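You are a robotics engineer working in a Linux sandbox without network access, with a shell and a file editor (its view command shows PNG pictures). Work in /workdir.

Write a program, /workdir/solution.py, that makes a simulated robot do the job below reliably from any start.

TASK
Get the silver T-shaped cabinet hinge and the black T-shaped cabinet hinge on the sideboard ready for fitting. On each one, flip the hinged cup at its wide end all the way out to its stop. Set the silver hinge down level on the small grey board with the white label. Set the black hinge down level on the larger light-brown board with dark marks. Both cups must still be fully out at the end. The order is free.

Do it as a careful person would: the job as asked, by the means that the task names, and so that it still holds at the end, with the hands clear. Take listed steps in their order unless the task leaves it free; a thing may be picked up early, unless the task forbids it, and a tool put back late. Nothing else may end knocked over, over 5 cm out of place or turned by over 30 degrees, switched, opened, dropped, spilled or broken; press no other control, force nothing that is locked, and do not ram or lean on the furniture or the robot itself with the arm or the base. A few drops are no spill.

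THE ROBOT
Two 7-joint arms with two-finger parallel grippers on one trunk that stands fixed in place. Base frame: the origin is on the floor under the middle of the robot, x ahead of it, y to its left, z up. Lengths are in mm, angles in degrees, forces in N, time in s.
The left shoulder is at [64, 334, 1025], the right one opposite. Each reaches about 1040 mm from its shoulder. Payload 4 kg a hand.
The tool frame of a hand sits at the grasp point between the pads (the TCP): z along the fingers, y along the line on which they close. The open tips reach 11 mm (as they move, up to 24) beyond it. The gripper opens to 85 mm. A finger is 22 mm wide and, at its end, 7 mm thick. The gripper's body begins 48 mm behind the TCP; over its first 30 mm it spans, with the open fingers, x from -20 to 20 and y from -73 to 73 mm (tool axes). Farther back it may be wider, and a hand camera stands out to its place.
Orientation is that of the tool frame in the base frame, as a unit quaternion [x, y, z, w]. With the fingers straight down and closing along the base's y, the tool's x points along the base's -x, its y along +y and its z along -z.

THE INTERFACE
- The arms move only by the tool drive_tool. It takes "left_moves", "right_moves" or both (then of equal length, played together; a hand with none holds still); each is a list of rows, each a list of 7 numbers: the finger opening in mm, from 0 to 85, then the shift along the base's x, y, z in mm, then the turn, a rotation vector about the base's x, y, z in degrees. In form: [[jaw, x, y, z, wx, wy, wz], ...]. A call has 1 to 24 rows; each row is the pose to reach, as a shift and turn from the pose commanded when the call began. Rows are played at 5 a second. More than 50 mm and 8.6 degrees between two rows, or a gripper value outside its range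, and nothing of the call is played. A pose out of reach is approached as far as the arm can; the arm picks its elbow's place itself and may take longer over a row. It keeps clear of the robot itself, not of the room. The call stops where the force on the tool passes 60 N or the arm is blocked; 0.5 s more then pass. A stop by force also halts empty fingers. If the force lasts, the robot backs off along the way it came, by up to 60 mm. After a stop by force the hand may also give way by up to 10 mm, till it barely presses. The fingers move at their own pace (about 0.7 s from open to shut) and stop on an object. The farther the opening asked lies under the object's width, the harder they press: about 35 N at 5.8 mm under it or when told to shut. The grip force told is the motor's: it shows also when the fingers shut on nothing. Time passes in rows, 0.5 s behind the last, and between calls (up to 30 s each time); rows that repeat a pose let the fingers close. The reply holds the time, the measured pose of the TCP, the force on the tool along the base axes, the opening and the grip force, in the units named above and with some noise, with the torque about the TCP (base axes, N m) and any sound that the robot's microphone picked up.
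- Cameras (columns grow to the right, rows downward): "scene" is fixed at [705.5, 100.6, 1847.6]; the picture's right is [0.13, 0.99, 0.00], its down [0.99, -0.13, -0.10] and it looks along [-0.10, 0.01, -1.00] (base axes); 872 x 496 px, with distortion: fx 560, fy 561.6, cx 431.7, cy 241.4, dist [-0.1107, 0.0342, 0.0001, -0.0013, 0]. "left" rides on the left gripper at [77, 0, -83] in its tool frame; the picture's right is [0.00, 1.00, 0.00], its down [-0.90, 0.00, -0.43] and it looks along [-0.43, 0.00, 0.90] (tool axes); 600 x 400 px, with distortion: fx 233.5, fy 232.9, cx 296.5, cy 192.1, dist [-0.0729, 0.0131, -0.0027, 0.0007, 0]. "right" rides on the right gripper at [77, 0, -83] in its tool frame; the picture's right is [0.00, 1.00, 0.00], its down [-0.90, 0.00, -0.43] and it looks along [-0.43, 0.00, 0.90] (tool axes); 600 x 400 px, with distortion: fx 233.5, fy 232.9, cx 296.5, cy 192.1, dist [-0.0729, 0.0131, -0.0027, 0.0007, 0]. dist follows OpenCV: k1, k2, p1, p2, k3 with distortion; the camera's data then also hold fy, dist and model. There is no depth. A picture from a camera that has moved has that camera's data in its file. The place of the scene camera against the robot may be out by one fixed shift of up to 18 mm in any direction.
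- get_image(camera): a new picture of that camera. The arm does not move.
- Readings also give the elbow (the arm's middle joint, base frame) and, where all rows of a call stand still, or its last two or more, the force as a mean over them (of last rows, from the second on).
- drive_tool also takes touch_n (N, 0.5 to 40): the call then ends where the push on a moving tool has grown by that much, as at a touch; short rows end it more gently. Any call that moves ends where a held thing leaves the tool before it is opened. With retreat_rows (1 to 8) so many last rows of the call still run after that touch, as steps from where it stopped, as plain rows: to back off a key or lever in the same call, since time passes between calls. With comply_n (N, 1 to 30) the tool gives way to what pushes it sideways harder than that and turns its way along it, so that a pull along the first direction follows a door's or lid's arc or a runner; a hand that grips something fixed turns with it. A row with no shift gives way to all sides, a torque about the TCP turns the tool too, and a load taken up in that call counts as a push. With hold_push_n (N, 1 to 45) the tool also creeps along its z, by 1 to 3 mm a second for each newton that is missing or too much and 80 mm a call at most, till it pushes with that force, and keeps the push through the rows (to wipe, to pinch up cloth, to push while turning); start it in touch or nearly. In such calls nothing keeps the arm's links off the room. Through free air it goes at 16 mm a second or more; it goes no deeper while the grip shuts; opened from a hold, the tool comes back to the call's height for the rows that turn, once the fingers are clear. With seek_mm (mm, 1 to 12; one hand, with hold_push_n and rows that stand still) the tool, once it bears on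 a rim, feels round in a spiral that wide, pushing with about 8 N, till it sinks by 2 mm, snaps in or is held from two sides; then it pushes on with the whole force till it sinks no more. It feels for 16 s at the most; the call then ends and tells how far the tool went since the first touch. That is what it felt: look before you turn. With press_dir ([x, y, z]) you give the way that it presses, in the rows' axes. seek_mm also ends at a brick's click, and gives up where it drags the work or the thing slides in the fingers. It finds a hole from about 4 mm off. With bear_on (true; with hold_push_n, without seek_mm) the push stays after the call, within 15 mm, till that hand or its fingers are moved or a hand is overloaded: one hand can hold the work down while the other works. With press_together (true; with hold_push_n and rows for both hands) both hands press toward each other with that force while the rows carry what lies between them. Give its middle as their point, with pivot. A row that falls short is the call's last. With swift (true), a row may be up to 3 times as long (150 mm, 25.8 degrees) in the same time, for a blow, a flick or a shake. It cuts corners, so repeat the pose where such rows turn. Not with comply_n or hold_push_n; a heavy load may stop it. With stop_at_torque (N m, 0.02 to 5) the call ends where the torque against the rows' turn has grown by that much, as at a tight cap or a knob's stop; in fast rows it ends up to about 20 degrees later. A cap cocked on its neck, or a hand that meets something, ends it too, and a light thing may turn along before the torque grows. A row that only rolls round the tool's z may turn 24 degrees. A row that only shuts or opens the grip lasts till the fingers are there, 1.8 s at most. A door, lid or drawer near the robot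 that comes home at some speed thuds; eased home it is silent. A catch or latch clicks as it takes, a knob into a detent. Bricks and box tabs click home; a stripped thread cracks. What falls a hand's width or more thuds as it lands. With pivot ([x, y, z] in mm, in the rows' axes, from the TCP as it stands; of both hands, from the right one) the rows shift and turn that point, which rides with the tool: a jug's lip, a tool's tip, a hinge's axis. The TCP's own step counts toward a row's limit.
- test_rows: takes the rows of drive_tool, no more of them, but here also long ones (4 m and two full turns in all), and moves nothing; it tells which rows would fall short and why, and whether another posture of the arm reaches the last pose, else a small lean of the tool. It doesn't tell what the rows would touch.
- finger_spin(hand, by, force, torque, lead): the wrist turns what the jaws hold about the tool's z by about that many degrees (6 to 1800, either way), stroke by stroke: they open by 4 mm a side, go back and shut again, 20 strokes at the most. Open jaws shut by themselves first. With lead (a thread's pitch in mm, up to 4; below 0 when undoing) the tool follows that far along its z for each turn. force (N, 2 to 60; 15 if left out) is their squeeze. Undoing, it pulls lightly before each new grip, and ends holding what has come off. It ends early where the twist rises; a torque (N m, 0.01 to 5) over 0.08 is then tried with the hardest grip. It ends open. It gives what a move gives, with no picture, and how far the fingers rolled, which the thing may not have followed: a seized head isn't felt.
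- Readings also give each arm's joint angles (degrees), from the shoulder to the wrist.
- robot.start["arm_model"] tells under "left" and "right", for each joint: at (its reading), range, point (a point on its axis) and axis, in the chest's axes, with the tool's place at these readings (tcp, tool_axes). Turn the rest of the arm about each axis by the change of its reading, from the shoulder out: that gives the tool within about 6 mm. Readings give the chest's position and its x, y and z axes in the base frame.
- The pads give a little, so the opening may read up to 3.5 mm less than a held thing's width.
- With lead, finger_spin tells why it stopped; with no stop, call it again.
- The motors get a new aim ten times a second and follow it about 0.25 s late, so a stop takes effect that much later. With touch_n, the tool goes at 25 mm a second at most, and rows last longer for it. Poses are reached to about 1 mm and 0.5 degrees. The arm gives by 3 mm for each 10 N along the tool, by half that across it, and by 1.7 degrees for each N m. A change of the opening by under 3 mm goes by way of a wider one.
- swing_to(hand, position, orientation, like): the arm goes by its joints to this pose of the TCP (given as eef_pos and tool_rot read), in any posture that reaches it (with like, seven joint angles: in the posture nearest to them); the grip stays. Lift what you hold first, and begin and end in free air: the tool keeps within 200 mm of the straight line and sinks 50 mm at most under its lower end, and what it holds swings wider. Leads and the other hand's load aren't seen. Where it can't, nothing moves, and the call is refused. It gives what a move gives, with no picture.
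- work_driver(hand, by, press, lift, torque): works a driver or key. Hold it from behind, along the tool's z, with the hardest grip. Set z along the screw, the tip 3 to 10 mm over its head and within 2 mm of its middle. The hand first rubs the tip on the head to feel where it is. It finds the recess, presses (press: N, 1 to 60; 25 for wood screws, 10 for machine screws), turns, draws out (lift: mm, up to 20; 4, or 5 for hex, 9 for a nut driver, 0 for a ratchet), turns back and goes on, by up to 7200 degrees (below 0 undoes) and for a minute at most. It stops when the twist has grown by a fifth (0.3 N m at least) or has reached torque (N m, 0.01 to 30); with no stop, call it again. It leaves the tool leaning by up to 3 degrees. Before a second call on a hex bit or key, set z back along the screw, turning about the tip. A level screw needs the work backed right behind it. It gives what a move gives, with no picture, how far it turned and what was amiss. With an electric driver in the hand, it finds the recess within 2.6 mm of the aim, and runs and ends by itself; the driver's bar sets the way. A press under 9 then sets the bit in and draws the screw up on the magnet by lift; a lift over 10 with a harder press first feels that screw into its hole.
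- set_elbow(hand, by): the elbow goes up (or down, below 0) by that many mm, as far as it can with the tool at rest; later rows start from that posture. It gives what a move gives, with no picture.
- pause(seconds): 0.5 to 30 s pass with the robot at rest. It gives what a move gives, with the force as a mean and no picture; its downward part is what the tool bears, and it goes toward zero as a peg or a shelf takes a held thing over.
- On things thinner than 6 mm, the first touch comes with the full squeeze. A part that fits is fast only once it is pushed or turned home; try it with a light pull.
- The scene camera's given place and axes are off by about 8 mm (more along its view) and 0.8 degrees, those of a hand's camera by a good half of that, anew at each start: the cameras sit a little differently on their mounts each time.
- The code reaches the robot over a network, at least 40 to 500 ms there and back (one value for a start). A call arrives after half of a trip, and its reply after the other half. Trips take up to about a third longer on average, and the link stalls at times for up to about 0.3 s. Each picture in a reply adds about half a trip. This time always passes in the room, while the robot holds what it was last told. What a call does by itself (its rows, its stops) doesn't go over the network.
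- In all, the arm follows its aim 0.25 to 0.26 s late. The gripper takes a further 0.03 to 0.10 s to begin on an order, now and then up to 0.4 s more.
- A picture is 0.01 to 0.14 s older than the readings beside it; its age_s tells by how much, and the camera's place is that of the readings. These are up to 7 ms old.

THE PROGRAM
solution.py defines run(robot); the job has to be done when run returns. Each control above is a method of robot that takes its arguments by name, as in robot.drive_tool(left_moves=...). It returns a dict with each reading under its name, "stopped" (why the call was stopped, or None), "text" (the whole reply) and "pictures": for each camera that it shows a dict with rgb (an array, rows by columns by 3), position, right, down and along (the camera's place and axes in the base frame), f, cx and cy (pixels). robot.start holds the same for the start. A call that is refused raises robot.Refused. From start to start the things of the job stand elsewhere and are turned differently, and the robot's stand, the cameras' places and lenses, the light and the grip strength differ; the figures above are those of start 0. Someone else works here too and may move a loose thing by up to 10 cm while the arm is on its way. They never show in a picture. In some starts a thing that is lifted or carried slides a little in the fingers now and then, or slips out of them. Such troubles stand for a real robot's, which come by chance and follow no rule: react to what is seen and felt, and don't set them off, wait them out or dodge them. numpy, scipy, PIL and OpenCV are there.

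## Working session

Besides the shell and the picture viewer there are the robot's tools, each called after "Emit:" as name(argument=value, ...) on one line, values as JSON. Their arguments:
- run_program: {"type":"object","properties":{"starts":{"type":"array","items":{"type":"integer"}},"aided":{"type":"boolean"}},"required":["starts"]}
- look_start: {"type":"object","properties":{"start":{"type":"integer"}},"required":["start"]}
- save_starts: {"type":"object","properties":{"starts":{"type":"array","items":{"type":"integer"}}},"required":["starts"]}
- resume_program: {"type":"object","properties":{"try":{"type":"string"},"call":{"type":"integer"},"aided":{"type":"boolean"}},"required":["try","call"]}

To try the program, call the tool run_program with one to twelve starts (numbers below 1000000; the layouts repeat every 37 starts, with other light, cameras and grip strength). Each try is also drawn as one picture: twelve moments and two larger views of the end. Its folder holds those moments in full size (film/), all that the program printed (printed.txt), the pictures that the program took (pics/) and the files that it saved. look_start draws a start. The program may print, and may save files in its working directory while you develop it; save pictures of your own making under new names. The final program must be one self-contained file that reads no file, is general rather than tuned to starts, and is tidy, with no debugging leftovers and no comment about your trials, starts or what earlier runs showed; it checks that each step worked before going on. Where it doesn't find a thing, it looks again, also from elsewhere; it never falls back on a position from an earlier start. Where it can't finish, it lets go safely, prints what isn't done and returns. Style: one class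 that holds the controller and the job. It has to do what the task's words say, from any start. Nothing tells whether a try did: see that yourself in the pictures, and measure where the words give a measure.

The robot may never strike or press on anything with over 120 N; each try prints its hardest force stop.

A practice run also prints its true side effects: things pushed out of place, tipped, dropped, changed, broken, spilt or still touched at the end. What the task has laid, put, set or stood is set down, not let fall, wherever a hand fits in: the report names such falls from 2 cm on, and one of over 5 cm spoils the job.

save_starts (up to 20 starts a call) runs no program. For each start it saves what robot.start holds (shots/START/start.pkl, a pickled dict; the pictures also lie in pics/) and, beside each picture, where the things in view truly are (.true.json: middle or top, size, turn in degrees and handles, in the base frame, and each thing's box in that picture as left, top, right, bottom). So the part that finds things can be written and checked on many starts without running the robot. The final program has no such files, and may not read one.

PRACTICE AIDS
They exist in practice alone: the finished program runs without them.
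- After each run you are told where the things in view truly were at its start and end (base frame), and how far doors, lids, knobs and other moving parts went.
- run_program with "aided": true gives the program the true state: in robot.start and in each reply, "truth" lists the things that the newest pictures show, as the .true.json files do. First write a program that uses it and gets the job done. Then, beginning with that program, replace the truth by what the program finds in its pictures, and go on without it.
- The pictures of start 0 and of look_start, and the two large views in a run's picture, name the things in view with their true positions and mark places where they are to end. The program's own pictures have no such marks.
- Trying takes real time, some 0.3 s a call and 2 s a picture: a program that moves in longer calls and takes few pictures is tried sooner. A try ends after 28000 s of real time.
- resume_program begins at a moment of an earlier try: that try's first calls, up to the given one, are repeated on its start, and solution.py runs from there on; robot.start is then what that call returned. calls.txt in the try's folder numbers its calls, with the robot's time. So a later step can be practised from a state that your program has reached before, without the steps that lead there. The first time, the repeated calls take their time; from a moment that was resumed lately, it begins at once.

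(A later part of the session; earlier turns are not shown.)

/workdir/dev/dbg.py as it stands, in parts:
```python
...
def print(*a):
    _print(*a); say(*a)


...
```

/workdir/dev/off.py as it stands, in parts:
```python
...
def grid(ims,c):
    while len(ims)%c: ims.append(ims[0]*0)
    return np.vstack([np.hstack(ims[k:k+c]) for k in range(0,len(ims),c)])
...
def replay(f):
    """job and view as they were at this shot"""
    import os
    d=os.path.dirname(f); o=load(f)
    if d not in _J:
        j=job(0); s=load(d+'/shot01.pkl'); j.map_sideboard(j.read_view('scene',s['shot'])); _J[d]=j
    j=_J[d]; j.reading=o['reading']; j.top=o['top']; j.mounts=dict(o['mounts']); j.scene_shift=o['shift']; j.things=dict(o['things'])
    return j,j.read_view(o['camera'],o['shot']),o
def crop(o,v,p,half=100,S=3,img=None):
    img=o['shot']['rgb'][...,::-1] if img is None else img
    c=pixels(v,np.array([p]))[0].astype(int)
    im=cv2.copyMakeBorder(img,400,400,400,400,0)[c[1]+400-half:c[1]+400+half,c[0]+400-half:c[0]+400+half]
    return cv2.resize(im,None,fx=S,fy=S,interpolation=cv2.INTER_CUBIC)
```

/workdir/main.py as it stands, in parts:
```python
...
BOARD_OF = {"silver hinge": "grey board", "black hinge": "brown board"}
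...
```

```bash
cd /workdir && sed -n 820,1200p main.py
```

```text
                           for cost, i, posture in zip(costs, near, joints) if np.isfinite(cost)]
        for _, i, hand, joints in sorted(ranked, key=first):
            if (hand, options[i].key) not in self.failures and fits(options[i]):
                return SimpleNamespace(**vars(options[i]), hand=hand, joints=joints)
        return None

    @staticmethod
    def option(path, cost, **details):
        key = tuple(np.rint(np.append(path[2:4, :3, 3] / 8, path[[0, -1], :3, 0] * 4)))
        return SimpleNamespace(path=path, cost=cost, key=key, **details)

    def plan_look(self, point):
        """A look at a point from as nearly above as an arm can manage."""
        options = []
        for chain, lean, yaw in product(self.chains.values(), (0, 20, 40, 55), range(0, 360, 30)):
            attitude = frame(yaw=heading(point - chain.shoulder), pitch=-lean) @ frame(yaw=yaw, roll=180)
            pose = frame(*point) @ look_from(attitude, FAR)
            sight = moved(pose, CAMERA_MOUNT)[0] - point
            slant = np.degrees(np.arccos(sight[2] / np.linalg.norm(sight)))
            if slant < 50:
                options.append(self.option(np.array([pose] * 4), slant / 2))
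        return self.choose(options)

    def plan_flip(self, hinge, state):
        """Strokes that flip a cup where the hinge lies, if it lies well and leaves room."""
        base = frame(*state[:6])
        ends = moved(base, BAR_ENDS)
        if state[2] > self.top + 1:
            rest = max(self.margin_on(board, ends).min() for board in BOARD_SIZE)
        else:
            rest = self.inland[self.cells(ends)].min() - 15
        if rest < 0 or np.abs(state[4:6]).max() > 1:
            return None
        heights, skin, options = self.heights(6, hinge), hand_skin(FLANGE_GAP), []
        heights[heights > state[2] - self.top + 3] += 5
        for tilt, facing in product((-40, -30, -20, -10, 0, 10), (1, -1)):
            strokes = base @ flange_strokes(state[6], tilt, facing)
            path = way_in(base, astride(tilt + 20, facing), strokes[0, 0])
            path += [*strokes[0, ::8], *strokes[-1, ::8], frame(z=HOVER - 20) @ strokes[-1, -1], path[1]]
            if max(facing * tilt, facing * (tilt + 38)) < 29 and self.is_clear(heights, strokes, skin):
                options.append(self.option(np.array(path), abs(tilt + 20) / 3, tilt=tilt, facing=facing))
        return self.choose(options)

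    def route(self, heights, start, goal):
        """Hinge poses from start to goal: low, round what is tall, and away from the edges."""
        share = np.linspace(0, 1, 7)[:, None]
        across = np.cross((0, 0, 1), goal[:3] - start[:3])
        ways = (start[:4] + share * (goal - start)[:4] + np.array([0, -1, 1, -2, 2])[:, None, None]
                * share * (1 - share) * np.append(0.7 * across, 0))
        cells = self.cells(ways[..., :3])
        ways[..., 2] = heights[cells]
        cost = (heights[cells] + 2 * np.maximum(60 - self.inland[cells], 0)).sum(1)
        way = ways[np.argmin(cost + (0, 25, 25, 70, 70))]
        way[:, 2] = self.top + np.maximum(way[:, 2] + CARRY_CLEARANCE, CARRY_HEIGHT)
        return frame(*way.T)

    def grips_on(self, hinge, state):
        """For each lean of the hand, the best hold on a hinge that leaves its neighbours alone."""
        base, around, grips = frame(*state[:6]), self.heights(3, hinge), []
        cup = np.vstack(solids_of(hinge, np.append(np.zeros(6), state[6]))[2:])
        for tilt, facing in product((0, 15, -15, 30, -30, 42, -42, 52, -52), (1, -1)):
            for grip, width, gap, cost in holds(state[6], tilt, facing) if facing * tilt < 20 else ():
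                skin = moved(grip, hand_skin(gap))
                in_cup = ((skin > cup.min(0) - 4) & (skin < cup.max(0) + 4)).all(1).any()
                if (min(self.stretch(hand, base @ grip) for hand in SIDES) < 1 and not in_cup
                        and self.is_clear(around, base, skin)):
                    cost += abs(tilt) / 4 + max(facing * tilt, 0) / 3
                    grips.append(SimpleNamespace(grip=grip, width=width, gap=gap, cost=cost,
                                                 attitude=astride(tilt, facing)))
                    break
        return grips

    def plan_carry(self, hinge, state, goals):
        """A hold on a hinge and a way to one of the goals, each a place, a yaw and a cost."""
        base, apart, below = frame(*state[:6]), self.heights(6, hinge), self.heights(80, hinge)
        grips, options = self.grips_on(hinge, state), []
        for *place, yaw, goal_cost in goals if grips else ():
            short = wrapped(yaw - state[3])
            for turn in [short] + [short - 360 * np.sign(short)] * int(abs(short) > 120):
                goal = np.array([*place, state[3] + turn, 0, 0, state[6]])
                route, end = self.route(below, state, goal), frame(*goal[:4])
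                for way in grips:
                    pose = base @ way.grip
                    path = [*way_in(base, way.attitude, pose), pose, *route @ way.grip,
                            end @ way.grip, *way_in(end, way.attitude, end @ way.grip)[:0:-1]]
                    cost = way.cost + goal_cost + abs(turn) / 30
                    options.append(self.option(np.array(path), cost, way=way, goal=goal, turn=turn))
        return self.choose(options, lambda option: self.is_clear(
            apart, option.path[4:], hand_skin(option.way.gap)))

    def board_goals(self, hinge):
        """Ways for a hinge to lie on its board: best in the middle and along it."""
        board = BOARD_OF[hinge]
        state, (length, width, _) = self.things[board], BOARD_SIZE[board]
        inward = -state[:2] / np.linalg.norm(state[:2]) * max(width / 2 - 42, 0)
        across = 14 if length < 120 else 0
        return [(*state[:2] + share * inward, self.surface(board), state[3] + turn,
                 across * abs(np.sin(np.radians(turn))) + 20 * share)
                for turn in range(0, 360, 20) for share in (0, 1)[:1 + inward.any()]]

    def plan_detour(self, hinge):
        """A carry to a free spot from which the next step of the job can be done."""
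        state, board = self.things[hinge], self.things[BOARD_OF[hinge]]
        spots = self.map_points(10).reshape(-1, 3)
        room = self.room((self.inland < 0) | (self.heights(0, hinge) > 0))[self.cells(spots)]
        shoulders = np.array([chain.shoulder for chain in self.chains.values()])
        spans = np.linalg.norm(spots[:, None] - shoulders, axis=2)
        taker, giver = (np.linalg.norm(shoulders - thing[:3], axis=1).argmin() for thing in (board, state))
        costs = (np.linalg.norm(spots - state[:3], axis=1) / 4 + 4 * np.maximum(110 - room, 0)
                 + np.abs(spans.min(1) - 530) + np.maximum(spans[:, [taker, giver]] - 620, 0).sum(1))
        costs[room < 60] = np.inf
        tried = self.used_spots[-3:]
        for _ in range(8):
            for spot in tried:
                costs[np.linalg.norm(spots - spot, axis=1) < 70] = np.inf
            if np.isinf(costs.min()):
                break
            spot = spots[costs.argmin()]
            tried.append(spot)
            goals = [(*spot, heading(shoulders[taker] - spot) + turn, abs(turn) / 3)
                     for turn in range(-180, 180, 30)]
            plan = self.plan_carry(hinge, state, goals)
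            if plan and self.plan_next(hinge, plan.goal):
                self.used_spots.append(spot)
                return plan
        return None

    def plan_next(self, hinge, state):
        """The next step for a hinge in this state, if it can be done right there."""
        real, self.things[hinge] = self.things[hinge], state
        if self.is_out(hinge):
            plan = self.plan_carry(hinge, state, self.board_goals(hinge))
        else:
            plan = self.plan_flip(hinge, state)
        self.things[hinge] = real
        return plan

    # Looking

    def looks_at(self, point, count):
        """Hand camera pictures of a place, each from elsewhere than those before it."""
        for _ in range(count + 3):
            plan = self.plan_look(point) if count else None
            if plan is None:
                return
            if self.take_up(plan):
                view = self.picture(plan.hand)
                if plan.hand in self.mounts:
                    count -= 1
                    yield view
                self.failures.add((plan.hand, plan.key))

    def overview(self, names):
        """Find things anywhere on the sideboard: by the scene camera, or else by the hands'."""
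        for hand in SIDES:
            self.park(hand)
        view, missing = self.picture("scene"), list(names)
        if self.bare is None:
            self.map_sideboard(view)
        top = self.map_points()[self.inland > 0]
        low, high = top.min(0), top.max(0)
        places = [np.array([x, y, self.top]) for x in np.linspace(low[0] + 170, high[0] - 170, 2)
                  for y in np.arange(high[1] - 150, max(low[1], -600), -280)]
        for place in [None, *places]:
            if place is not None:
                view = next(self.looks_at(place, 1), None)
            middle, radius = ((low + high) / 2, (high - low)[:2] / 2 + 30) if place is None else (place, 200)
            for name in missing[:] if view else ():
                cup = self.things[name][6] if name in self.things else 0
                found = self.locate(name, view, np.array([*middle, 0, 0, 0, cup]), radius)
                if found is not None:
                    self.things[name] = found
                    missing.remove(name)
            if not missing:
                return
        raise RuntimeError(f"the {missing[0]} cannot be found")

    def inspect(self, name):
        """Measure a thing from close by, searching the sideboard if it is gone; gives the view."""
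        for lost in (False, True):
            if lost:
                self.overview([name])
            for view in self.looks_at(self.things[name][:3], 2):
                if self.track(view, [name]):
                    return view
        raise RuntimeError(f"the {name} cannot be made out")

    def survey(self):
        """Find the things, measure the height of the top and align the map with the hands."""
        self.overview(THINGS)
        known = np.zeros(MAP_SHAPE, np.uint8)
        for name, state in self.things.items():
            self.stamp(known, np.vstack(solids_of(name, state)), 1)
        self.clutter[cv2.dilate(known, self.disc(16)) > 0] = 0
        self.clutter = cv2.morphologyEx(self.clutter, cv2.MORPH_OPEN, self.disc(4))
        rough, levels = dict(self.things), []
        for name in THINGS:
            view = self.inspect(name)
            if name in BOARD_SIZE:
                self.things[name] = self.fit(name, view, self.things[name], (30, 30, 30, 9, 0, 0, 0))[0]
                levels.append(self.things[name][2])
                self.top = np.mean(levels)
                for state in self.things.values():
                    state[2] = self.top
        self.scene_shift[:2] = np.median([self.things[n] - rough[n] for n in THINGS], axis=0)[:2]

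    def look_closely(self, hand, *names):
        """Measure things from where the hand is. True if each is about where it was thought."""
        before = dict(self.things)
        view = self.picture(hand)
        if hand not in self.mounts:
            self.unsure.update(names)
            return False
        self.track(view, names)
        changes = np.array([self.things[name] - before[name] for name in THINGS])
        return (not self.unsure.intersection(names) and np.abs(changes[:, :3]).max() < 12
                and np.abs(wrapped(2 * changes[:, 3])).max() < 24)

    # The job

    def is_out(self, hinge):
        return hinge in self.at_stop and self.things[hinge][6] > CUP_STOP - 10

    def is_placed(self, hinge):
        state, board = self.things[hinge], BOARD_OF[hinge]
        off_middle = np.linalg.norm((state - self.things[board])[:2])
        return bool(off_middle < 0.24 * BOARD_SIZE[board][1] and np.abs(state[4:6]).max() < 1
                    and abs(state[2] - self.surface(board)) < 3)

    def approach(self, hinge, plan):
        """Bring a hand close over a hinge. True if the plan still holds after a look from there."""
        if not self.take_up(plan):
            return False
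        if not self.drive(plan.hand, plan.path[1]):
            self.failures.add((plan.hand, plan.key))
            return False
        return self.look_closely(plan.hand, hinge)

    def grasp(self, plan, pose, width):
        """Feel the way down to a pose and close the fingers. True if they hold that width."""
        if self.drive(plan.hand, pose, pace=5, touch_n=5):
            self.set_jaw(plan.hand, 0)
            if self.grips(plan.hand, width):
                return True
        self.failures.add((plan.hand, plan.key))
        return False

    def withdraw(self, hand, opening, look, *names):
        """Let go, back off upward and look at what has been done."""
        self.set_jaw(hand, opening)
        self.drive(hand, frame(z=HOVER - 15) @ self.tool(hand), pace=20)
        self.jaws[hand] = WIDE
        self.drive(hand, look)
        self.look_closely(hand, *names)

    def flip(self, hinge, plan):
        if not self.approach(hinge, plan):
            return
        hand, state = plan.hand, self.things[hinge]
        base = frame(*state[:6])
        strokes = base @ flange_strokes(state[6], plan.tilt, plan.facing)
        self.jaws[hand] = FLANGE_GAP
        self.drive(hand, frame(z=HOVER) @ strokes[0, 0])
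        for number, stroke in enumerate(strokes):
            if number:
                self.set_jaw(hand, FLANGE_GAP)
            if not self.grasp(plan, stroke[0], FLANGE_WIDTH):
                break
            if not (self.drive(hand, *stroke[1:]) and self.grips(hand, FLANGE_WIDTH)):
                self.failures.add((hand, plan.key))
                break
            state[6] += (CUP_STOP - state[6]) / (len(strokes) - number)
        else:
            self.at_stop.add(hinge)
        self.withdraw(hand, FLANGE_GAP, plan.path[-1], hinge)

    def bring(self, hinge, plan, goal):
        """Carry the held hinge to over a goal. True if it got there."""
        start = self.things[hinge]
        route = self.route(self.heights(80, hinge), start, goal)
        arrived = self.drive(plan.hand, *route @ plan.way.grip, pace=25, twist=6)
        pose = self.tool(plan.hand) @ np.linalg.inv(plan.way.grip)
        midway = (start[3] + goal[3]) / 2
        yaw = midway + wrapped(heading(pose[:3, 0]) - midway)
        self.things[hinge] = np.array([*pose[:3, 3], yaw, 0, 0, start[6]])
        return arrived and self.grips(plan.hand, plan.way.width)

    def carry(self, hinge, plan):
        hand, way, board, goal = plan.hand, plan.way, BOARD_OF[hinge], plan.goal.copy()
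        spot = self.things[board]
        if not self.approach(hinge, plan):
            return
        start = self.things[hinge]
        goal[3] = start[3] + plan.turn + wrapped(goal[3] - start[3] - plan.turn)
        grip = frame(*start[:6]) @ way.grip
        self.jaws[hand] = way.gap
        self.drive(hand, frame(z=HOVER) @ grip)
        if self.grasp(plan, grip, way.width):
            arrived = self.bring(hinge, plan, goal)
            if arrived and goal[2] > self.top:
                found = self.locate(board, self.picture(hand), spot, 130)
                if found is None:
                    self.unsure.add(board)
                    arrived = False
                elif np.linalg.norm(found[:2] - spot[:2]) > 3:
                    self.things[board] = found
                    goal[:2] += found[:2] - spot[:2]
                    arrived = self.bring(hinge, plan, goal)
            if not arrived and self.grips(hand, way.width):
                self.failures.add((hand, plan.key))
                self.bring(hinge, plan, start)
            self.things[hinge] = self.settled(self.things[hinge])
            if self.grips(hand, way.width):
                self.set_down(hand, frame(*self.things[hinge][:6]) @ way.grip)
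            else:
                self.drive(hand, frame(z=25) @ self.tool(hand))
        look = frame(*self.things[hinge][:4]) @ look_from(way.attitude, NEAR)
        self.withdraw(hand, way.gap, look, hinge, *[board] * self.is_placed(hinge))

    def set_down(self, hand, pose):
        """Lower a held hinge to the pose, and on until it bears on what is under it."""
        if self.drive(hand, frame(z=9) @ pose, pace=4, touch_n=8):
            self.drive(hand, frame(z=-7) @ pose, pace=1.2, touch_n=7)

    def prepare(self, hinge):
        """Work on a hinge step by step until it is done or no step is left."""
        for _ in range(12):
            for name in (hinge, BOARD_OF[hinge]):
                if name in self.unsure:
                    self.inspect(name)
            if self.is_out(hinge) and self.is_placed(hinge):
                return
            plan = self.plan_next(hinge, self.things[hinge]) or self.plan_detour(hinge)
            if plan is None:
                return
            (self.carry if hasattr(plan, "goal") else self.flip)(hinge, plan)

    def undone(self):
        return [hinge for hinge in BOARD_OF if hinge in self.unsure or hinge not in self.things
                or not (self.is_out(hinge) and self.is_placed(hinge))]

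    def let_go(self, hand):
        """Set down whatever a hand still holds, and lift the hand off it."""
        if self.jaws[hand] == 0:
            self.drive(hand, frame(z=-80) @ self.tool(hand), pace=3, touch_n=8)
            self.set_jaw(hand, min(self.gap(hand) + 14, WIDE))
            self.drive(hand, frame(z=HOVER) @ self.tool(hand))

    def attempt(self, step, *details):
        """Take a step. If it cannot be finished, say why, let go and give False."""
        try:
            step(*details)
        except (RuntimeError, self.robot.Refused) as trouble:
            print(f"Trouble: {trouble}")
            for hand in SIDES:
                self.let_go(hand)
            return False
        return True

    def run(self):
        for _ in range(3 if self.attempt(self.survey) else 0):
            for hinge in self.undone():
                self.attempt(self.prepare, hinge)
            for hinge in BOARD_OF:
                self.attempt(self.inspect, hinge)
            if not self.undone():
                break
        for hand in SIDES:
            self.attempt(self.park, hand)
        for hinge in self.undone():
            print(f"Not done: the {hinge} is not seen on the {BOARD_OF[hinge]} with its cup out.")


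def run(robot):
    HingeJob(robot).run()
```

```bash
cd /workdir && cat dev/dbg.py dev/off.py dev/mk.sh dev/sum.sh dev/ed.py dev/show.py dev/ev.py; ls runs; ls
```

```text
# ---- development wrapper ----
import pickle, time, traceback
np.set_printoptions(precision=1, suppress=True, linewidth=200)


def true_states(things, known):
    out = {}
    cups = [t for t in things if t['name'] == 'cup hinge cup']
    for t in things:
        c = np.array(t['centre'], float)
        if t['name'] == 'board coupon': out['grey board'] = np.array([c[0], c[1], c[2] - 9, t['yaw'], 0, 0, 0.])
        if t['name'] == 'rough beech front': out['brown board'] = np.array([c[0], c[1], c[2] - 10, t['yaw'], 0, 0, 0.])
    hs = [t for t in things if t['name'] == 'cup hinge']
    for k, t in enumerate(hs):
        c = np.array(t['centre'], float); a = np.radians(t['yaw'])
        cu = [u for u in cups if np.linalg.norm(np.array(u['pivot']) - c) < 47]
        st = np.array([c[0] - 13 * np.cos(a), c[1] - 13 * np.sin(a), c[2] - 7, t['yaw'], t['tilt'], 0, cu[0]['now'] if cu else np.nan])
        n = list(BOARD_OF)[k] if len(hs) == 2 else min(BOARD_OF, key=lambda n: np.linalg.norm(known[n][:2] - c[:2]) if n in known else 1e9)
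        out[n] = st
    return out


CRUTCH = False
DROPS = 2
RNG = np.random.default_rng()


LOG = open('log.txt', 'w', buffering=1)
_print = print


def say(*a):
    _print(*a, file=LOG)


def print(*a):
    _print(*a); say(*a)


class Spy:
    def __init__(self, robot):
        self._r = robot; self.start = robot.start; self.Refused = robot.Refused; self.last_shot = None; self.n = 0

    def __getattr__(self, name):
        f = getattr(self._r, name)
        def call(**kw):
            self.n += 1
            try:
                o = f(**kw)
            except self._r.Refused as e:
                say(f'   !! #{self.n} {name} refused: {str(e)[:200]}'); raise
            if name == 'get_image': self.last_shot = o
            elif name == 'test_rows':
                if 'fall short' in o['text']: say(f'   !! #{self.n} test_rows:', o['text'][:300].replace('\n', ' '))
            else:
                extra = [l for l in o['text'].split('\n') if l and not l.startswith(('left_', 'right_', 'chest', 't:'))]
                odd = [l for l in extra if any(w in l for w in ('reach', 'sound', 'thud', 'left the', 'slip', 'blocked'))]
                if (o['stopped'] and 'as much as was asked' not in o['stopped']) or odd:
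                    say(f'   !! #{self.n} {name} t={o["t"]}', str(o['stopped'])[:70], [l[:80] for l in odd if not l.startswith('stopped')])
            return o
        return call


class Dev(HingeJob):
    shots = 0
    truth = {}

    def log(self, *a):
        say(f'[{self.reading["t"]:6.1f} #{self.robot.n}]', *a)

    def picture(self, camera):
        view = super().picture(camera)
        o = self.robot.last_shot; shot = dict(o['pictures'][camera])
        self.truth = true_states(o.get('truth') or [], self.things)
        shot['rgb'] = cv2.imencode('.png', shot['rgb'])[1]
        self.shots += 1
        pickle.dump(dict(camera=camera, shot=shot, truth=self.truth, things={k: v.copy() for k, v in self.things.items()}, top=self.top,
                         mounts=dict(self.mounts), shift=self.scene_shift.copy(), call=self.robot.n,
                         reading={k: v for k, v in self.reading.items() if k not in ('pictures', 'truth')}), open(f'shot{self.shots:02d}.pkl', 'wb'))
        return view

    def fit(self, *a):
        r = super().fit(*a); self.quality = r[1:]; return r

    def match(self, name, view, state):
        r = super().match(name, view, state); self.cands.append((r[0], self.quality[1])); return r

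    def locate(self, name, view, *a, **k):
        self.cands = []
        r = super().locate(name, view, *a, **k); bad = False
        e = ''
        if name in self.truth:
            t = self.truth[name]
            bad = r is None
            if r is not None:
                d = r - t; d[3] = wrapped(d[3]) if name in BOARD_OF else wrapped(2 * d[3]) / 2
                loc = turned([0, 0, -t[3]]) @ d[:3]
                e += f' err {loc} {d[3]:.1f} cup {d[6]:.0f}'; bad = np.abs(loc).max() > (6 if view.gripper else 35) or abs(d[3]) > 15
            if t[4] > 1 and not bad: e += f' TILT {t[4]}'
            if bad: e += f' ???? true {t}'
        self.log(f'  shot{self.shots} {name}: {r if r is None else r[[0, 1, 2, 3, 6]] if np.abs(r[4:6]).max() < 1 else r}', '%.2f v%.1f' % self.cands[0], 'wide %.2f v%.1f' % max(self.cands[1:]) if len(self.cands) > 1 else '', e)
        if bad and CRUTCH and not np.isnan(t[6]): r = self.settled(t) if name in BOARD_OF else t + (0, 0, self.top - 920, 0, 0, 0, 0)
        return r

    def survey(self):
        super().survey(); self.log('top %.1f' % self.top, 'shift', self.scene_shift, self.mounts)

    def flip(self, hinge, plan):
        self.log('FLIP', hinge, plan.hand, plan.tilt, plan.facing, plan.joints); self.axis = frame(*self.things[hinge][:6])
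        self.flipping = True; super().flip(hinge, plan); self.flipping = False

    flipping = False

    def carry(self, hinge, plan):
        w = plan.way
        self.log('CARRY', hinge, plan.hand, 'to', plan.goal[:4], 'tilt %.0f fac %.0f gap %.0f cost %.0f turn %.0f' % (
            np.degrees(np.arcsin(-w.grip[0, 2])), np.sign(w.grip[0, 0]), w.gap, w.cost, plan.turn), plan.joints)
        super().carry(hinge, plan)

    drops = {}

    def bring(self, hinge, plan, goal):
        start = self.things[hinge]
        if self.drops.get(hinge, 0) < DROPS and goal[2] > self.top and np.linalg.norm((start - goal)[:2]) > 30:
            self.drops[hinge] = self.drops.get(hinge, 0) + 1
            want = RNG.uniform(-45, 12); board = BOARD_OF[hinge]
            if self.margin_on(board, start[:3])[0] < want - 5:
                for share in np.arange(0, 1, 0.01):
                    mid = start + share * (goal - start)
                    if self.margin_on(board, mid[:3])[0] > want: break
                if super().bring(hinge, plan, mid):
                    self.set_jaw(plan.hand, plan.way.width + 9); self.set_jaw(plan.hand, 0)
                    self.log('    DROP at margin %.0f' % want, self.things[hinge][:4], self.gap(plan.hand))
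                return False
        return super().bring(hinge, plan, goal)

    def grasp(self, plan, pose, width):
        r = super().grasp(plan, pose, width)
        if not r or width < 30: self.log('    grasp', r, self.gap(plan.hand), self.reading[plan.hand + '_grasp_force'], 'off', (self.tool(plan.hand) - pose)[:3, 3], str(self.reading['stopped'])[:17])
        return r

    def set_down(self, hand, pose):
        r = super().set_down(hand, pose)
        self.log('    set down: off', (self.tool(hand) - pose)[:3, 3], self.reading[hand + '_contact_force'], self.gap(hand), str(self.reading['stopped'])[:17])
        return r

    def swing(self, hand, pose, joints):
        t = self.reading['t']; r = super().swing(hand, pose, joints)
        d = np.abs(np.array(self.reading[hand + '_joint angles']) - joints).max()
        if not r or d > 25: self.log('    swing', hand, r, pose[:3, 3], 'joints off %.0f' % d, '%.1fs' % (self.reading['t'] - t))
        return r


def run(robot):
    t0 = time.time(); job = Dev(Spy(robot))
    try:
        job.run()
    except Exception:
        print(traceback.format_exc())
    job.log('END real %.0f cpu %.0f' % (time.time() - t0, time.process_time()))
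import sys,pickle,json,time; sys.path.insert(0,'.')
import main
from main import *
np.set_printoptions(precision=2,suppress=True,linewidth=200)
class R:
    class Refused(Exception): pass
def job(i):
    r=R(); r.start=pickle.load(open(f'shots/{i}/start.pkl','rb')); return HingeJob(r)
def states(things):
    out={}
    hs=[t for t in things if t['name']=='cup hinge']
    cups=[t for t in things if t['name']=='cup hinge cup']
    for t in things:
        c=t['centre']
        if t['name']=='board coupon': out['grey board']=np.array([c[0],c[1],c[2]-9,t['yaw'],0,0,0.])
        if t['name']=='rough beech front': out['brown board']=np.array([c[0],c[1],c[2]-10,t['yaw'],0,0,0.])
    for n,t,cu in zip(('silver hinge','black hinge'),hs,cups):
        c=np.array(t['centre']); a=np.radians(t['yaw'])
        out[n]=np.array([c[0]-13*np.cos(a),c[1]-13*np.sin(a),c[2]-7,t['yaw'],0,0,cu['now']])
    return out
def truth(i): return states(json.load(open(f'shots/{i}/pics/000_scene.true.json'))['things'])
def draw(img,view,name,state,col=(0,255,0),s=1):
    so=solids_of(name,state); w,d=outline(view,so,2.0)
    for p in pixels(view,w@np.vstack(so)): cv2.circle(img,(int((p[0]+.5)*s*16),int((p[1]+.5)*s*16)),8,col,-1,cv2.LINE_AA,4)
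def load(f):
    o=pickle.load(open(f,'rb')); o['shot']['rgb']=cv2.imdecode(o['shot']['rgb'],1); return o
def grid(ims,c):
    while len(ims)%c: ims.append(ims[0]*0)
    return np.vstack([np.hstack(ims[k:k+c]) for k in range(0,len(ims),c)])
_J={}
def replay(f):
    """job and view as they were at this shot"""
    import os
    d=os.path.dirname(f); o=load(f)
    if d not in _J:
        j=job(0); s=load(d+'/shot01.pkl'); j.map_sideboard(j.read_view('scene',s['shot'])); _J[d]=j
    j=_J[d]; j.reading=o['reading']; j.top=o['top']; j.mounts=dict(o['mounts']); j.scene_shift=o['shift']; j.things=dict(o['things'])
    return j,j.read_view(o['camera'],o['shot']),o
def crop(o,v,p,half=100,S=3,img=None):
    img=o['shot']['rgb'][...,::-1] if img is None else img
    c=pixels(v,np.array([p]))[0].astype(int)
    im=cv2.copyMakeBorder(img,400,400,400,400,0)[c[1]+400-half:c[1]+400+half,c[0]+400-half:c[0]+400+half]
    return cv2.resize(im,None,fx=S,fy=S,interpolation=cv2.INTER_CUBIC)
#!/bin/sh
cat /workdir/main.py /workdir/dev/dbg.py > /workdir/solution.py
#!/bin/sh
for d in $(ls -dv runs/$1_*); do echo "== $d $(grep -c FLIP $d/log.txt)F $(grep -c CARRY $d/log.txt)C $(ls $d/shot*.pkl | wc -l)shots $(grep -o 'top [0-9.]*' $d/log.txt) $(grep -o 'END.*' $d/log.txt)"; grep -e '????' -e 'grasp F' -e '!!' -e ': None' -e TILT -e DROP -e Trouble -e 'Not done' -e Error -e ' swing ' $d/log.txt | cut -c1-${2:-170}; done
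class Ed:
    def __init__(s,f='/workdir/main.py'): s.f=f; s.s=open(f).read()
    def rep(s,a,b,n=1):
        assert a in s.s, a
        s.s=s.s.replace(a,b,n)
    def cut(s,a,b,new):
        i=s.s.index(a); j=s.s.index(b,i) if b else len(s.s)
        s.s=s.s[:i]+new+s.s[j:]
    def save(s): open(s.f,'w').write(s.s)
from dev.off import *
import sys
# usage: out.png  run:shot:name ...   crop, overlay of the fit from the true guess, likeness
ims=[]
for a in sys.argv[2:]:
    r,k,n=a.split(':'); n={'s':'silver hinge','b':'black hinge','g':'grey board','w':'brown board'}[n]
    j,v,o=replay(f'runs/{r}/shot{int(k):02d}.pkl'); t=o['truth'].get(n,o['things'].get(n))
    for m in o['truth']:
        if m!=n: j.things[m]=o['truth'][m]
    S=3; img=cv2.resize(o['shot']['rgb'][...,::-1],None,fx=S,fy=S,interpolation=cv2.INTER_CUBIC); raw=img.copy()
    r=j.locate(n,v,o['things'].get(n,t),130)
    draw(img,v,n,t,(0,255,0),S)
    if r is not None: draw(img,v,n,r,(0,0,255),S)
    like=cv2.resize(cv2.cvtColor(np.uint8(255*j.likeness(n,v)),cv2.COLOR_GRAY2BGR),None,fx=S,fy=S)
    c=(pixels(v,t[None,:3]+(0,0,15))[0]*S).astype(int); h=230
    ims+=[cv2.copyMakeBorder(x,900,900,900,900,0)[c[1]+900-h:c[1]+900+h,c[0]+900-h:c[0]+900+h] for x in (raw,img,like)]
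cv2.imwrite(sys.argv[1],grid(ims,3))
"""usage: ev out.pkl mode(l/w/n) names globs...   vision harness"""
from dev.off import *
import glob,sys,multiprocessing as mp
cv2.setNumThreads(1)
def cases(f):
    o=load(f); out=[]
    if not o['truth']: return out
    j,v,o=replay(f); rng=np.random.default_rng(abs(hash(f[5:]))%1000 if 0 else sum(map(ord,f)))
    for n,t in o['truth'].items():
        if n in BOARD_SIZE: j.things[n]=t.copy()
    for n in BOARD_OF:
        if n[0] not in NAMES or n not in o['truth']: continue
        t=o['truth'][n].copy()
        if np.isnan(t[6]) or (o['camera']!='scene' and (np.linalg.norm(v.eye-t[:3])>330 or o['camera'] not in j.mounts)): continue
        if o['camera']!='scene' and o['reading'][o['camera']+'_finger_gap']<60 : continue
        if o['camera']=='scene' and not j.scene_shift.any(): continue
        t[2]+=j.top-920
        for m in BOARD_OF:
            if m in o['truth'] and not np.isnan(o['truth'][m][6]): j.things[m]=o['truth'][m].copy()
        so=solids_of(n,t); w,_=outline(v,so,3.0); vis=in_sight(v,w@np.vstack(so),j.covers(n)).mean()
        if vis<0.9: continue
        rec=dict(f=f[5:-4].replace('/shot',':'),n=n,t=t,vis=vis,sight=turned([0,0,-t[3]])@(v.eye-t[:3]),cam=o['camera'][0])
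        def err(r):
            if r is None: return None
            return np.r_[(turned([0,0,-t[3]])@(r-t)[:3])[:2],wrapped(r[3]-t[3]),r[6]-t[6]]
        t0=time.time()
        if 'l' in MODE:
            g=t+np.r_[rng.uniform(-3,3,2),0,rng.uniform(-3,3),0,0,0]; r=j.locate(n,v,g,130); rec['l']=(j.sureness,err(r))
        if 'w' in MODE:
            a=rng.uniform(0,6.3); g=t+np.r_[np.array([np.cos(a),np.sin(a)])*rng.uniform(10,100),0,rng.uniform(-70,70),0,0,0]; r=j.locate(n,v,g,130); rec['w']=(j.sureness,err(r))
        rec['time']=time.time()-t0
        out.append(rec)
    if 'n' in MODE and 's' in NAMES and o['camera']!='scene' and o['camera'] in j.mounts and 'grey board' in o['truth']:
        b=o['truth']['grey board']; s=o['truth'].get('silver hinge')
        if np.linalg.norm(v.eye-b[:3])<330 and o['reading'][o['camera']+'_finger_gap']>60 and (s is None or np.linalg.norm(s[:2]-b[:2])>200):
            g=b+(0,0,18,rng.integers(18)*20,0,0,100); r=j.locate('silver hinge',v,g,130)
            out.append(dict(f=f[5:-4].replace('/shot',':'),n='none',neg=(j.sureness,r is not None)))
    return out
if __name__=='__main__':
    MODE,NAMES=sys.argv[1:3]
    _l=HingeJob.match
    def match(self,*a,**k):
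        r=_l(self,*a,**k); self.sureness=max(self.sureness,r[0]); return r
    _lo=HingeJob.locate
    def locate(self,*a,**k):
        self.sureness=0; return _lo(self,*a,**k)
    HingeJob.match=match; HingeJob.locate=locate
    fs=sorted(sum([glob.glob(a) for a in sys.argv[3:]],[]))
    with mp.Pool(2) as p: R=sum(p.map(cases,fs,chunksize=4),[])
    pickle.dump(R,open('ev.pkl','wb'))
    def cls(r): return r['n'][:3]+(' board' if r['t'][2]>930 else ' table')+(' open' if r['t'][6]>50 else ' shut')
    for c in sorted({cls(r) for r in R if r['n']!='none'}):
        for m in 'lw':
            S=[r for r in R if r['n']!='none' and cls(r)==c and m in r]
            if not S: continue
            su=np.array([r[m][0] for r in S]); ok=[r for r in S if r[m][1] is not None and np.abs(r[m][1][:2]).max()<5 and abs(r[m][1][2])<6 and abs(r[m][1][3])<10]
            E=np.array([r[m][1] for r in ok]); bad=[r for r in S if not any(r is k for k in ok)]
            print(c,m,'%d/%d'%(len(ok),len(S)),'sure',np.percentile(su,[0,10,50]),'rms',np.sqrt((E**2).mean(0)).round(1),'cupmin %.0f'%E[:,3].min(),'t %.1f'%np.mean([r['time'] for r in S]))
            for r in bad[:6]: print('     ',r['f'],r['cam'],'%.2f'%r[m][0],None if r[m][1] is None else r[m][1].round(),r['sight'].round())
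    N=[r for r in R if r['n']=='none']
    if N: print('neg',len(N),'accepted',[r['f'] for r in N if r['neg'][1]],np.sort([r['neg'][0] for r in N])[-8:])
002_start0
003_start0
004_start0
005_start0
006_start0
007_start0
008_start0
009_start1
009_start2
009_start3
009_start4
010_start10
010_start11
010_start12
010_start5
010_start6
010_start7
010_start8
010_start9
011_start13
011_start14
011_start15
011_start16
011_start17
011_start18
a.txt
b.txt
dev
ev.pkl
main.py
pics
runs
shots
solution.py
start0
tmp
v.png
```

```bash
cd /workdir && cat > dev/t15.py <<'E'
from dev.off import *
ims=[]
for r,k,n in (('13',10,'silver hinge'),('14',20,'black hinge'),('15',24,None),('16',10,None)):
    j,v,o=replay(f'runs/011_start{r}/shot{k:02d}.pkl')
    for n,t in o['truth'].items():
        if n in BOARD_OF and t[4]>60:
            print(r,k,n,t,o['camera'],o['things'][n]); ims.append(crop(o,v,t[:3],75,3))
cv2.imwrite('v.png',grid(ims,2))
E
OMP_NUM_THREADS=1 python3 -m dev.t15; ls runs/011_start13 | head -30; cat runs/011_start13/log.txt | cut -c1-200 | head -60
```

```text
13 10 silver hinge [563.    76.24 930.   -52.    88.     0.    98.  ] left [595.82  96.51 937.65 -64.25 -23.61  28.65 100.  ]
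14 20 black hinge [686.81 101.47 930.   139.    87.     0.    99.5 ] left [728.43 122.17 940.05 147.28   0.    -0.   100.  ]
15 24 black hinge [620.86 -83.34 930.   -21.    88.     0.    99.  ] right [619.06 -46.84 940.34  -8.82   0.    -0.    97.33]
16 10 silver hinge [ 530.82 -189.62  930.   -127.     87.      0.    100.  ] right [ 558.32 -194.03  920.66 -140.38    0.     -0.    100.  ]
calls.txt
film
film.png
log.txt
pics
printed.txt
shot01.pkl
shot02.pkl
shot03.pkl
shot04.pkl
shot05.pkl
shot06.pkl
shot07.pkl
shot08.pkl
shot09.pkl
shot10.pkl
shot11.pkl
shot12.pkl
shot13.pkl
shot14.pkl
shot15.pkl
shot16.pkl
shot17.pkl
shot18.pkl
shot19.pkl
shot20.pkl
shot21.pkl
shot22.pkl
shot23.pkl
shot24.pkl
[  16.6 #3]   shot1 grey board: [658.4 155.  920.   76.4   0. ] 0.00 v1.0 wide 1.00 v1.0  err [25.9 -8.4  0. ] 0.4 cup 0
[  16.6 #3]   shot1 brown board: [863.4 -51.9 920.  115.3   0. ] 0.00 v1.0 wide 1.00 v1.0  err [ 11.4 -25.6   0. ] 0.3 cup 0
[  16.6 #3]   shot1 silver hinge: [535.1  65.3 920.  -37.3   0. ] 0.00 v1.0 wide 0.99 v1.0  err [-3.2 25.8  0. ] 0.7 cup 0
[  16.6 #3]   shot1 black hinge: [698.9 -90.6 920.  -94.9   0. ] 0.00 v1.0 wide 1.00 v1.0  err [-21.8  15.    0. ] 0.1 cup 0
[  47.2 #11]   shot3 grey board: [643.6 131.9 920.   76.3   0. ] 0.49 v1.0 wide 1.00 v1.0  err [-0.1  0.4  0. ] 0.3 cup 0
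[  47.2 #11]   shot3 silver hinge: [522.   43.4 920.  -37.3   0. ] 0.34 v1.0 wide 0.81 v1.0  err [-0.1  0.5  0. ] 0.7 cup 0
[  47.2 #11]   shot3 black hinge: [ 681.7 -110.7  920.   -94.7    0. ] 0.00 v1.0 wide 0.99 v0.8  err [-0.3 -0.5  0. ] 0.3 cup 0
[  62.1 #15]   shot4 brown board: [844.  -72.  921.7 115.1   0. ] 0.59 v1.0 wide 1.00 v1.0  err [1.4 0.4 1.7] 0.1 cup 0
[  67.5 #19]   shot5 silver hinge: [522.2  44.4 920.5 -37.4   0. ] 1.00 v1.0   err [-0.5  1.4  0.5] 0.6 cup 0
[  80.8 #24]   shot6 black hinge: [ 682.2 -111.9  920.5  -94.5    0. ] 0.98 v1.0   err [0.8 0.2 0.5] 0.5 cup 0
[  80.8 #24] top 920.5 shift [-15.8 -21.1   0. ] {'left': array([ 1.8, -1.6,  4.5, -0.2, -0.3, -0. ]), 'right': array([ 0.1, -5.6, -0.6, -0.2, -0.5, -0.4])}
[  80.8 #24] FLIP silver hinge right -30 1 [ 50.   32.9   3.3  53.9   8.2  92.2 -84.1]
[  90.2 #29]   shot7 silver hinge: [522.5  43.1 920.5 -37.5   0. ] 0.97 v1.0   err [0.5 0.5 0.5] 0.5 cup 0
[ 121.7 #46]   shot8 silver hinge: [524.5  43.4 920.5 -36.  100. ] 0.97 v1.0   err [ 0.2 -0.2  0.5] 0.0 cup 2
[ 121.7 #46] CARRY silver hinge left to [643.6 132.  938.5 -83.7] tilt -15 fac 1 gap 42 cost 4 turn -48 [34.8 14.3 -0.2 83.5 -0.2 67.1  0.9]
[ 140.1 #53]   shot9 silver hinge: [524.3  44.  920.5 -36.  100. ] 0.98 v1.0   err [-0.4  0.2  0.5] 0.0 cup 2
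[ 147.4 #56]     grasp True 16.6 24.1 off [0.8 0.  0.3] None
[ 153.4 #59]     DROP at margin 1 [595.8  96.5 955.7 -64.3] 0.0
[ 159.8 #65]   shot10 silver hinge: None 0.12 v1.0 wide 0.60 v1.0  ???? true [563.   76.2 930.  -52.   88.    0.   98. ]
[ 172.1 #70]   shot11 silver hinge: None 0.16 v1.0 wide 0.60 v1.0  ???? true [563.   76.2 930.  -52.   88.    0.   98. ]
[ 183.9 #74]   shot12 silver hinge: None 0.17 v1.0 wide 0.64 v1.0  ???? true [563.   76.2 930.  -52.   88.    0.   98. ]
[ 195.3 #76]   shot13 silver hinge: [555.8  77.2 920.5 -45.  100. ] 0.00 v1.0 wide 0.82 v1.0  err [-5.2 -5.1 -9.5] 7.0 cup 2 TILT 88.0
[ 208.7 #80]   shot14 silver hinge: None 0.56 v1.0 wide 0.61 v1.0  ???? true [563.   76.2 930.  -52.   88.    0.   98. ]
[ 221.1 #84]   shot15 silver hinge: None 0.55 v1.0 wide 0.59 v1.0  ???? true [563.   76.2 930.  -52.   88.    0.   98. ]
Trouble: the silver hinge cannot be made out
[ 221.1 #84] FLIP black hinge right 10 -1 [  2.6  35.1  -8.2  57.3 -24.7  81.2  78.9]
[ 240.7 #90]   shot16 black hinge: [ 682.7 -112.1  920.5  -94.7    0. ] 0.97 v1.0   err [1.  0.7 0.5] 0.3 cup 0
[ 248.2 #93]     grasp False 0.0 19.8 off [-0.1 -1.1  2.1] None
[ 254.9 #98]   shot17 black hinge: [ 658.1  -35.1  920.5 -148.1    0. ] 0.00 v1.0 wide 0.98 v1.0  err [1.  1.5 0.5] 0.9 cup 0
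[ 254.9 #98] CARRY black hinge right to [ 524.2 -101.1  920.5 -153.3] tilt 15 fac -1 gap 42 cost 4 turn -5 [28.2 31.4  0.2 57.6 -1.1 76.   3.9]
[ 271.5 #104]   shot18 silver hinge: None 0.34 v1.0 wide 0.47 v1.0  ???? true [563.   76.2 930.  -52.   88.    0.   98. ]
[ 271.5 #104]   shot18 black hinge: [ 657.6  -33.9  920.5 -148.5    0. ] 0.97 v1.0   err [0.8 0.2 0.5] 0.5 cup 0
[ 282.8 #107]     grasp True 16.9 23.9 off [-0.3  0.   0.5] None
[ 291.2 #110]     set down: off [0.1 0.8 0.6] [0.1, -0.5, -0.2] 16.9 stopped in row 14
[ 297.3 #115]   shot19 silver hinge: None 0.49 v0.9 wide 0.52 v0.7  ???? true [563.   76.2 930.  -52.   88.    0.   98. ]
[ 297.3 #115]   shot19 black hinge: [ 525.  -100.8  920.5 -153.1    0. ] 0.98 v1.0   err [0.8 0.4 0.5] -0.1 cup 0
[ 297.3 #115] FLIP black hinge left 10 -1 [ 65.9  36.9   9.1  53.7  24.4  87.5 -86.1]
[ 320.3 #122]   shot20 black hinge: [ 524.2 -100.4  920.5 -153.1    0. ] 0.98 v1.0   err [ 1.4 -0.4  0.5] -0.1 cup 0
[ 351.1 #139]   shot21 black hinge: [ 522.4 -102.8  920.5 -150.5  100. ] 0.98 v1.0   err [ 0.9 -0.2  0.5] -0.5 cup 0
[ 351.1 #139] CARRY black hinge left to [ 844.6  -72.2  940.5 -204.9] tilt 52 fac -1 gap 42 cost 13 turn -54 [  79.    41.4   17.3   60.5   40.5   86.2 -100.2]
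[ 359.4 #145]   shot22 black hinge: [ 521.5 -103.3  920.5 -150.6  100. ] 0.98 v1.0   err [ 1.9 -0.2  0.5] -0.6 cup 0
[ 366.6 #148]     grasp True 17.1 23.2 off [-0.3  1.  -1.7] None
[ 374.0 #151]     DROP at margin 11 [ 783.8  -76.9  957.3 -194.5] 0.2
[ 381.1 #157]   shot23 black hinge: [ 767.9  -83.   940.5 -177.9  100. ] 0.61 v1.0 wide 0.96 v1.0  err [ 0.1 -0.6  0.5] 0.1 cup 0
[ 381.1 #157] CARRY black hinge left to [ 844.6  -72.2  940.5 -204.9] tilt 52 fac -1 gap 42 cost 13 turn -27 [ 54.   40.7  17.3  58.1  32.9  48.3 -61.3]
[ 392.9 #163]   shot24 black hinge: [ 768.   -83.7  940.5 -178.   100. ] 0.97 v1.0   err [0.  0.2 0.5] 0.0 cup 0
[ 400.2 #166]     grasp True 16.7 24.1 off [1.1 1.1 0.2] None
[ 404.2 #169]   shot25 brown board: [844.  -71.8 920.5 115.6   0. ] 1.00 v0.6   err [1.5 0.4 0.5] 0.6 cup 0
[ 410.8 #171]     set down: off [-0.4 -0.1  0.3] [-0.1, -0.5, 1.3] 16.7 stopped in row 14
[ 418.2 #176]   shot26 brown board: [844.  -72.3 920.5 115.    0. ] 1.00 v1.0   err [1.1 0.6 0.5] 0.0 cup 0
[ 418.2 #176]   shot26 black hinge: [842.7 -70.2 940.5 154.9 100. ] 0.98 v1.0   err [ 1.5 -0.7  0.5] -0.1 cup 0
[ 425.8 #181]   shot27 silver hinge: None 0.52 v1.0 wide 0.56 v1.0  ???? true [563.   76.2 930.  -52.   88.    0.   98. ]
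[ 437.0 #185]   shot28 silver hinge: None 0.52 v1.0 wide 0.59 v1.0  ???? true [563.   76.2 930.  -52.   88.    0.   98. ]
[ 447.9 #187]   shot29 silver hinge: [555.8  77.2 920.5 -45.2 100. ] 0.00 v1.0 wide 0.81 v1.0  err [-5.1 -5.1 -9.5] 6.8 cup 2 TILT 88.0
[ 463.1 #191]   shot30 silver hinge: None 0.57 v1.0 wide 0.56 v1.0  ???? true [563.   76.2 930.  -52.   88.    0.   98. ]
[ 472.3 #195]   shot31 silver hinge: None 0.38 v1.0 wide 0.56 v1.0  ???? true [563.   76.2 930.  -52.   88.    0.   98. ]
Trouble: the silver hinge cannot be made out
[ 482.3 #199]   shot32 black hinge: [843.8 -72.4 940.5 155.  100. ] 0.99 v1.0   err [-0.4  0.8  0.5] 0.0 cup 0
[ 487.4 #203]   shot33 silver hinge: None 0.58 v1.0 wide 0.58 v1.0  ???? true [563.   76.2 930.  -52.   88.    0.   98. ]
[ 496.9 #207]   shot34 silver hinge: None 0.51 v1.0 wide 0.54 v1.0  ???? true [563.   76.2 930.  -52.   88.    0.   98. ]
```

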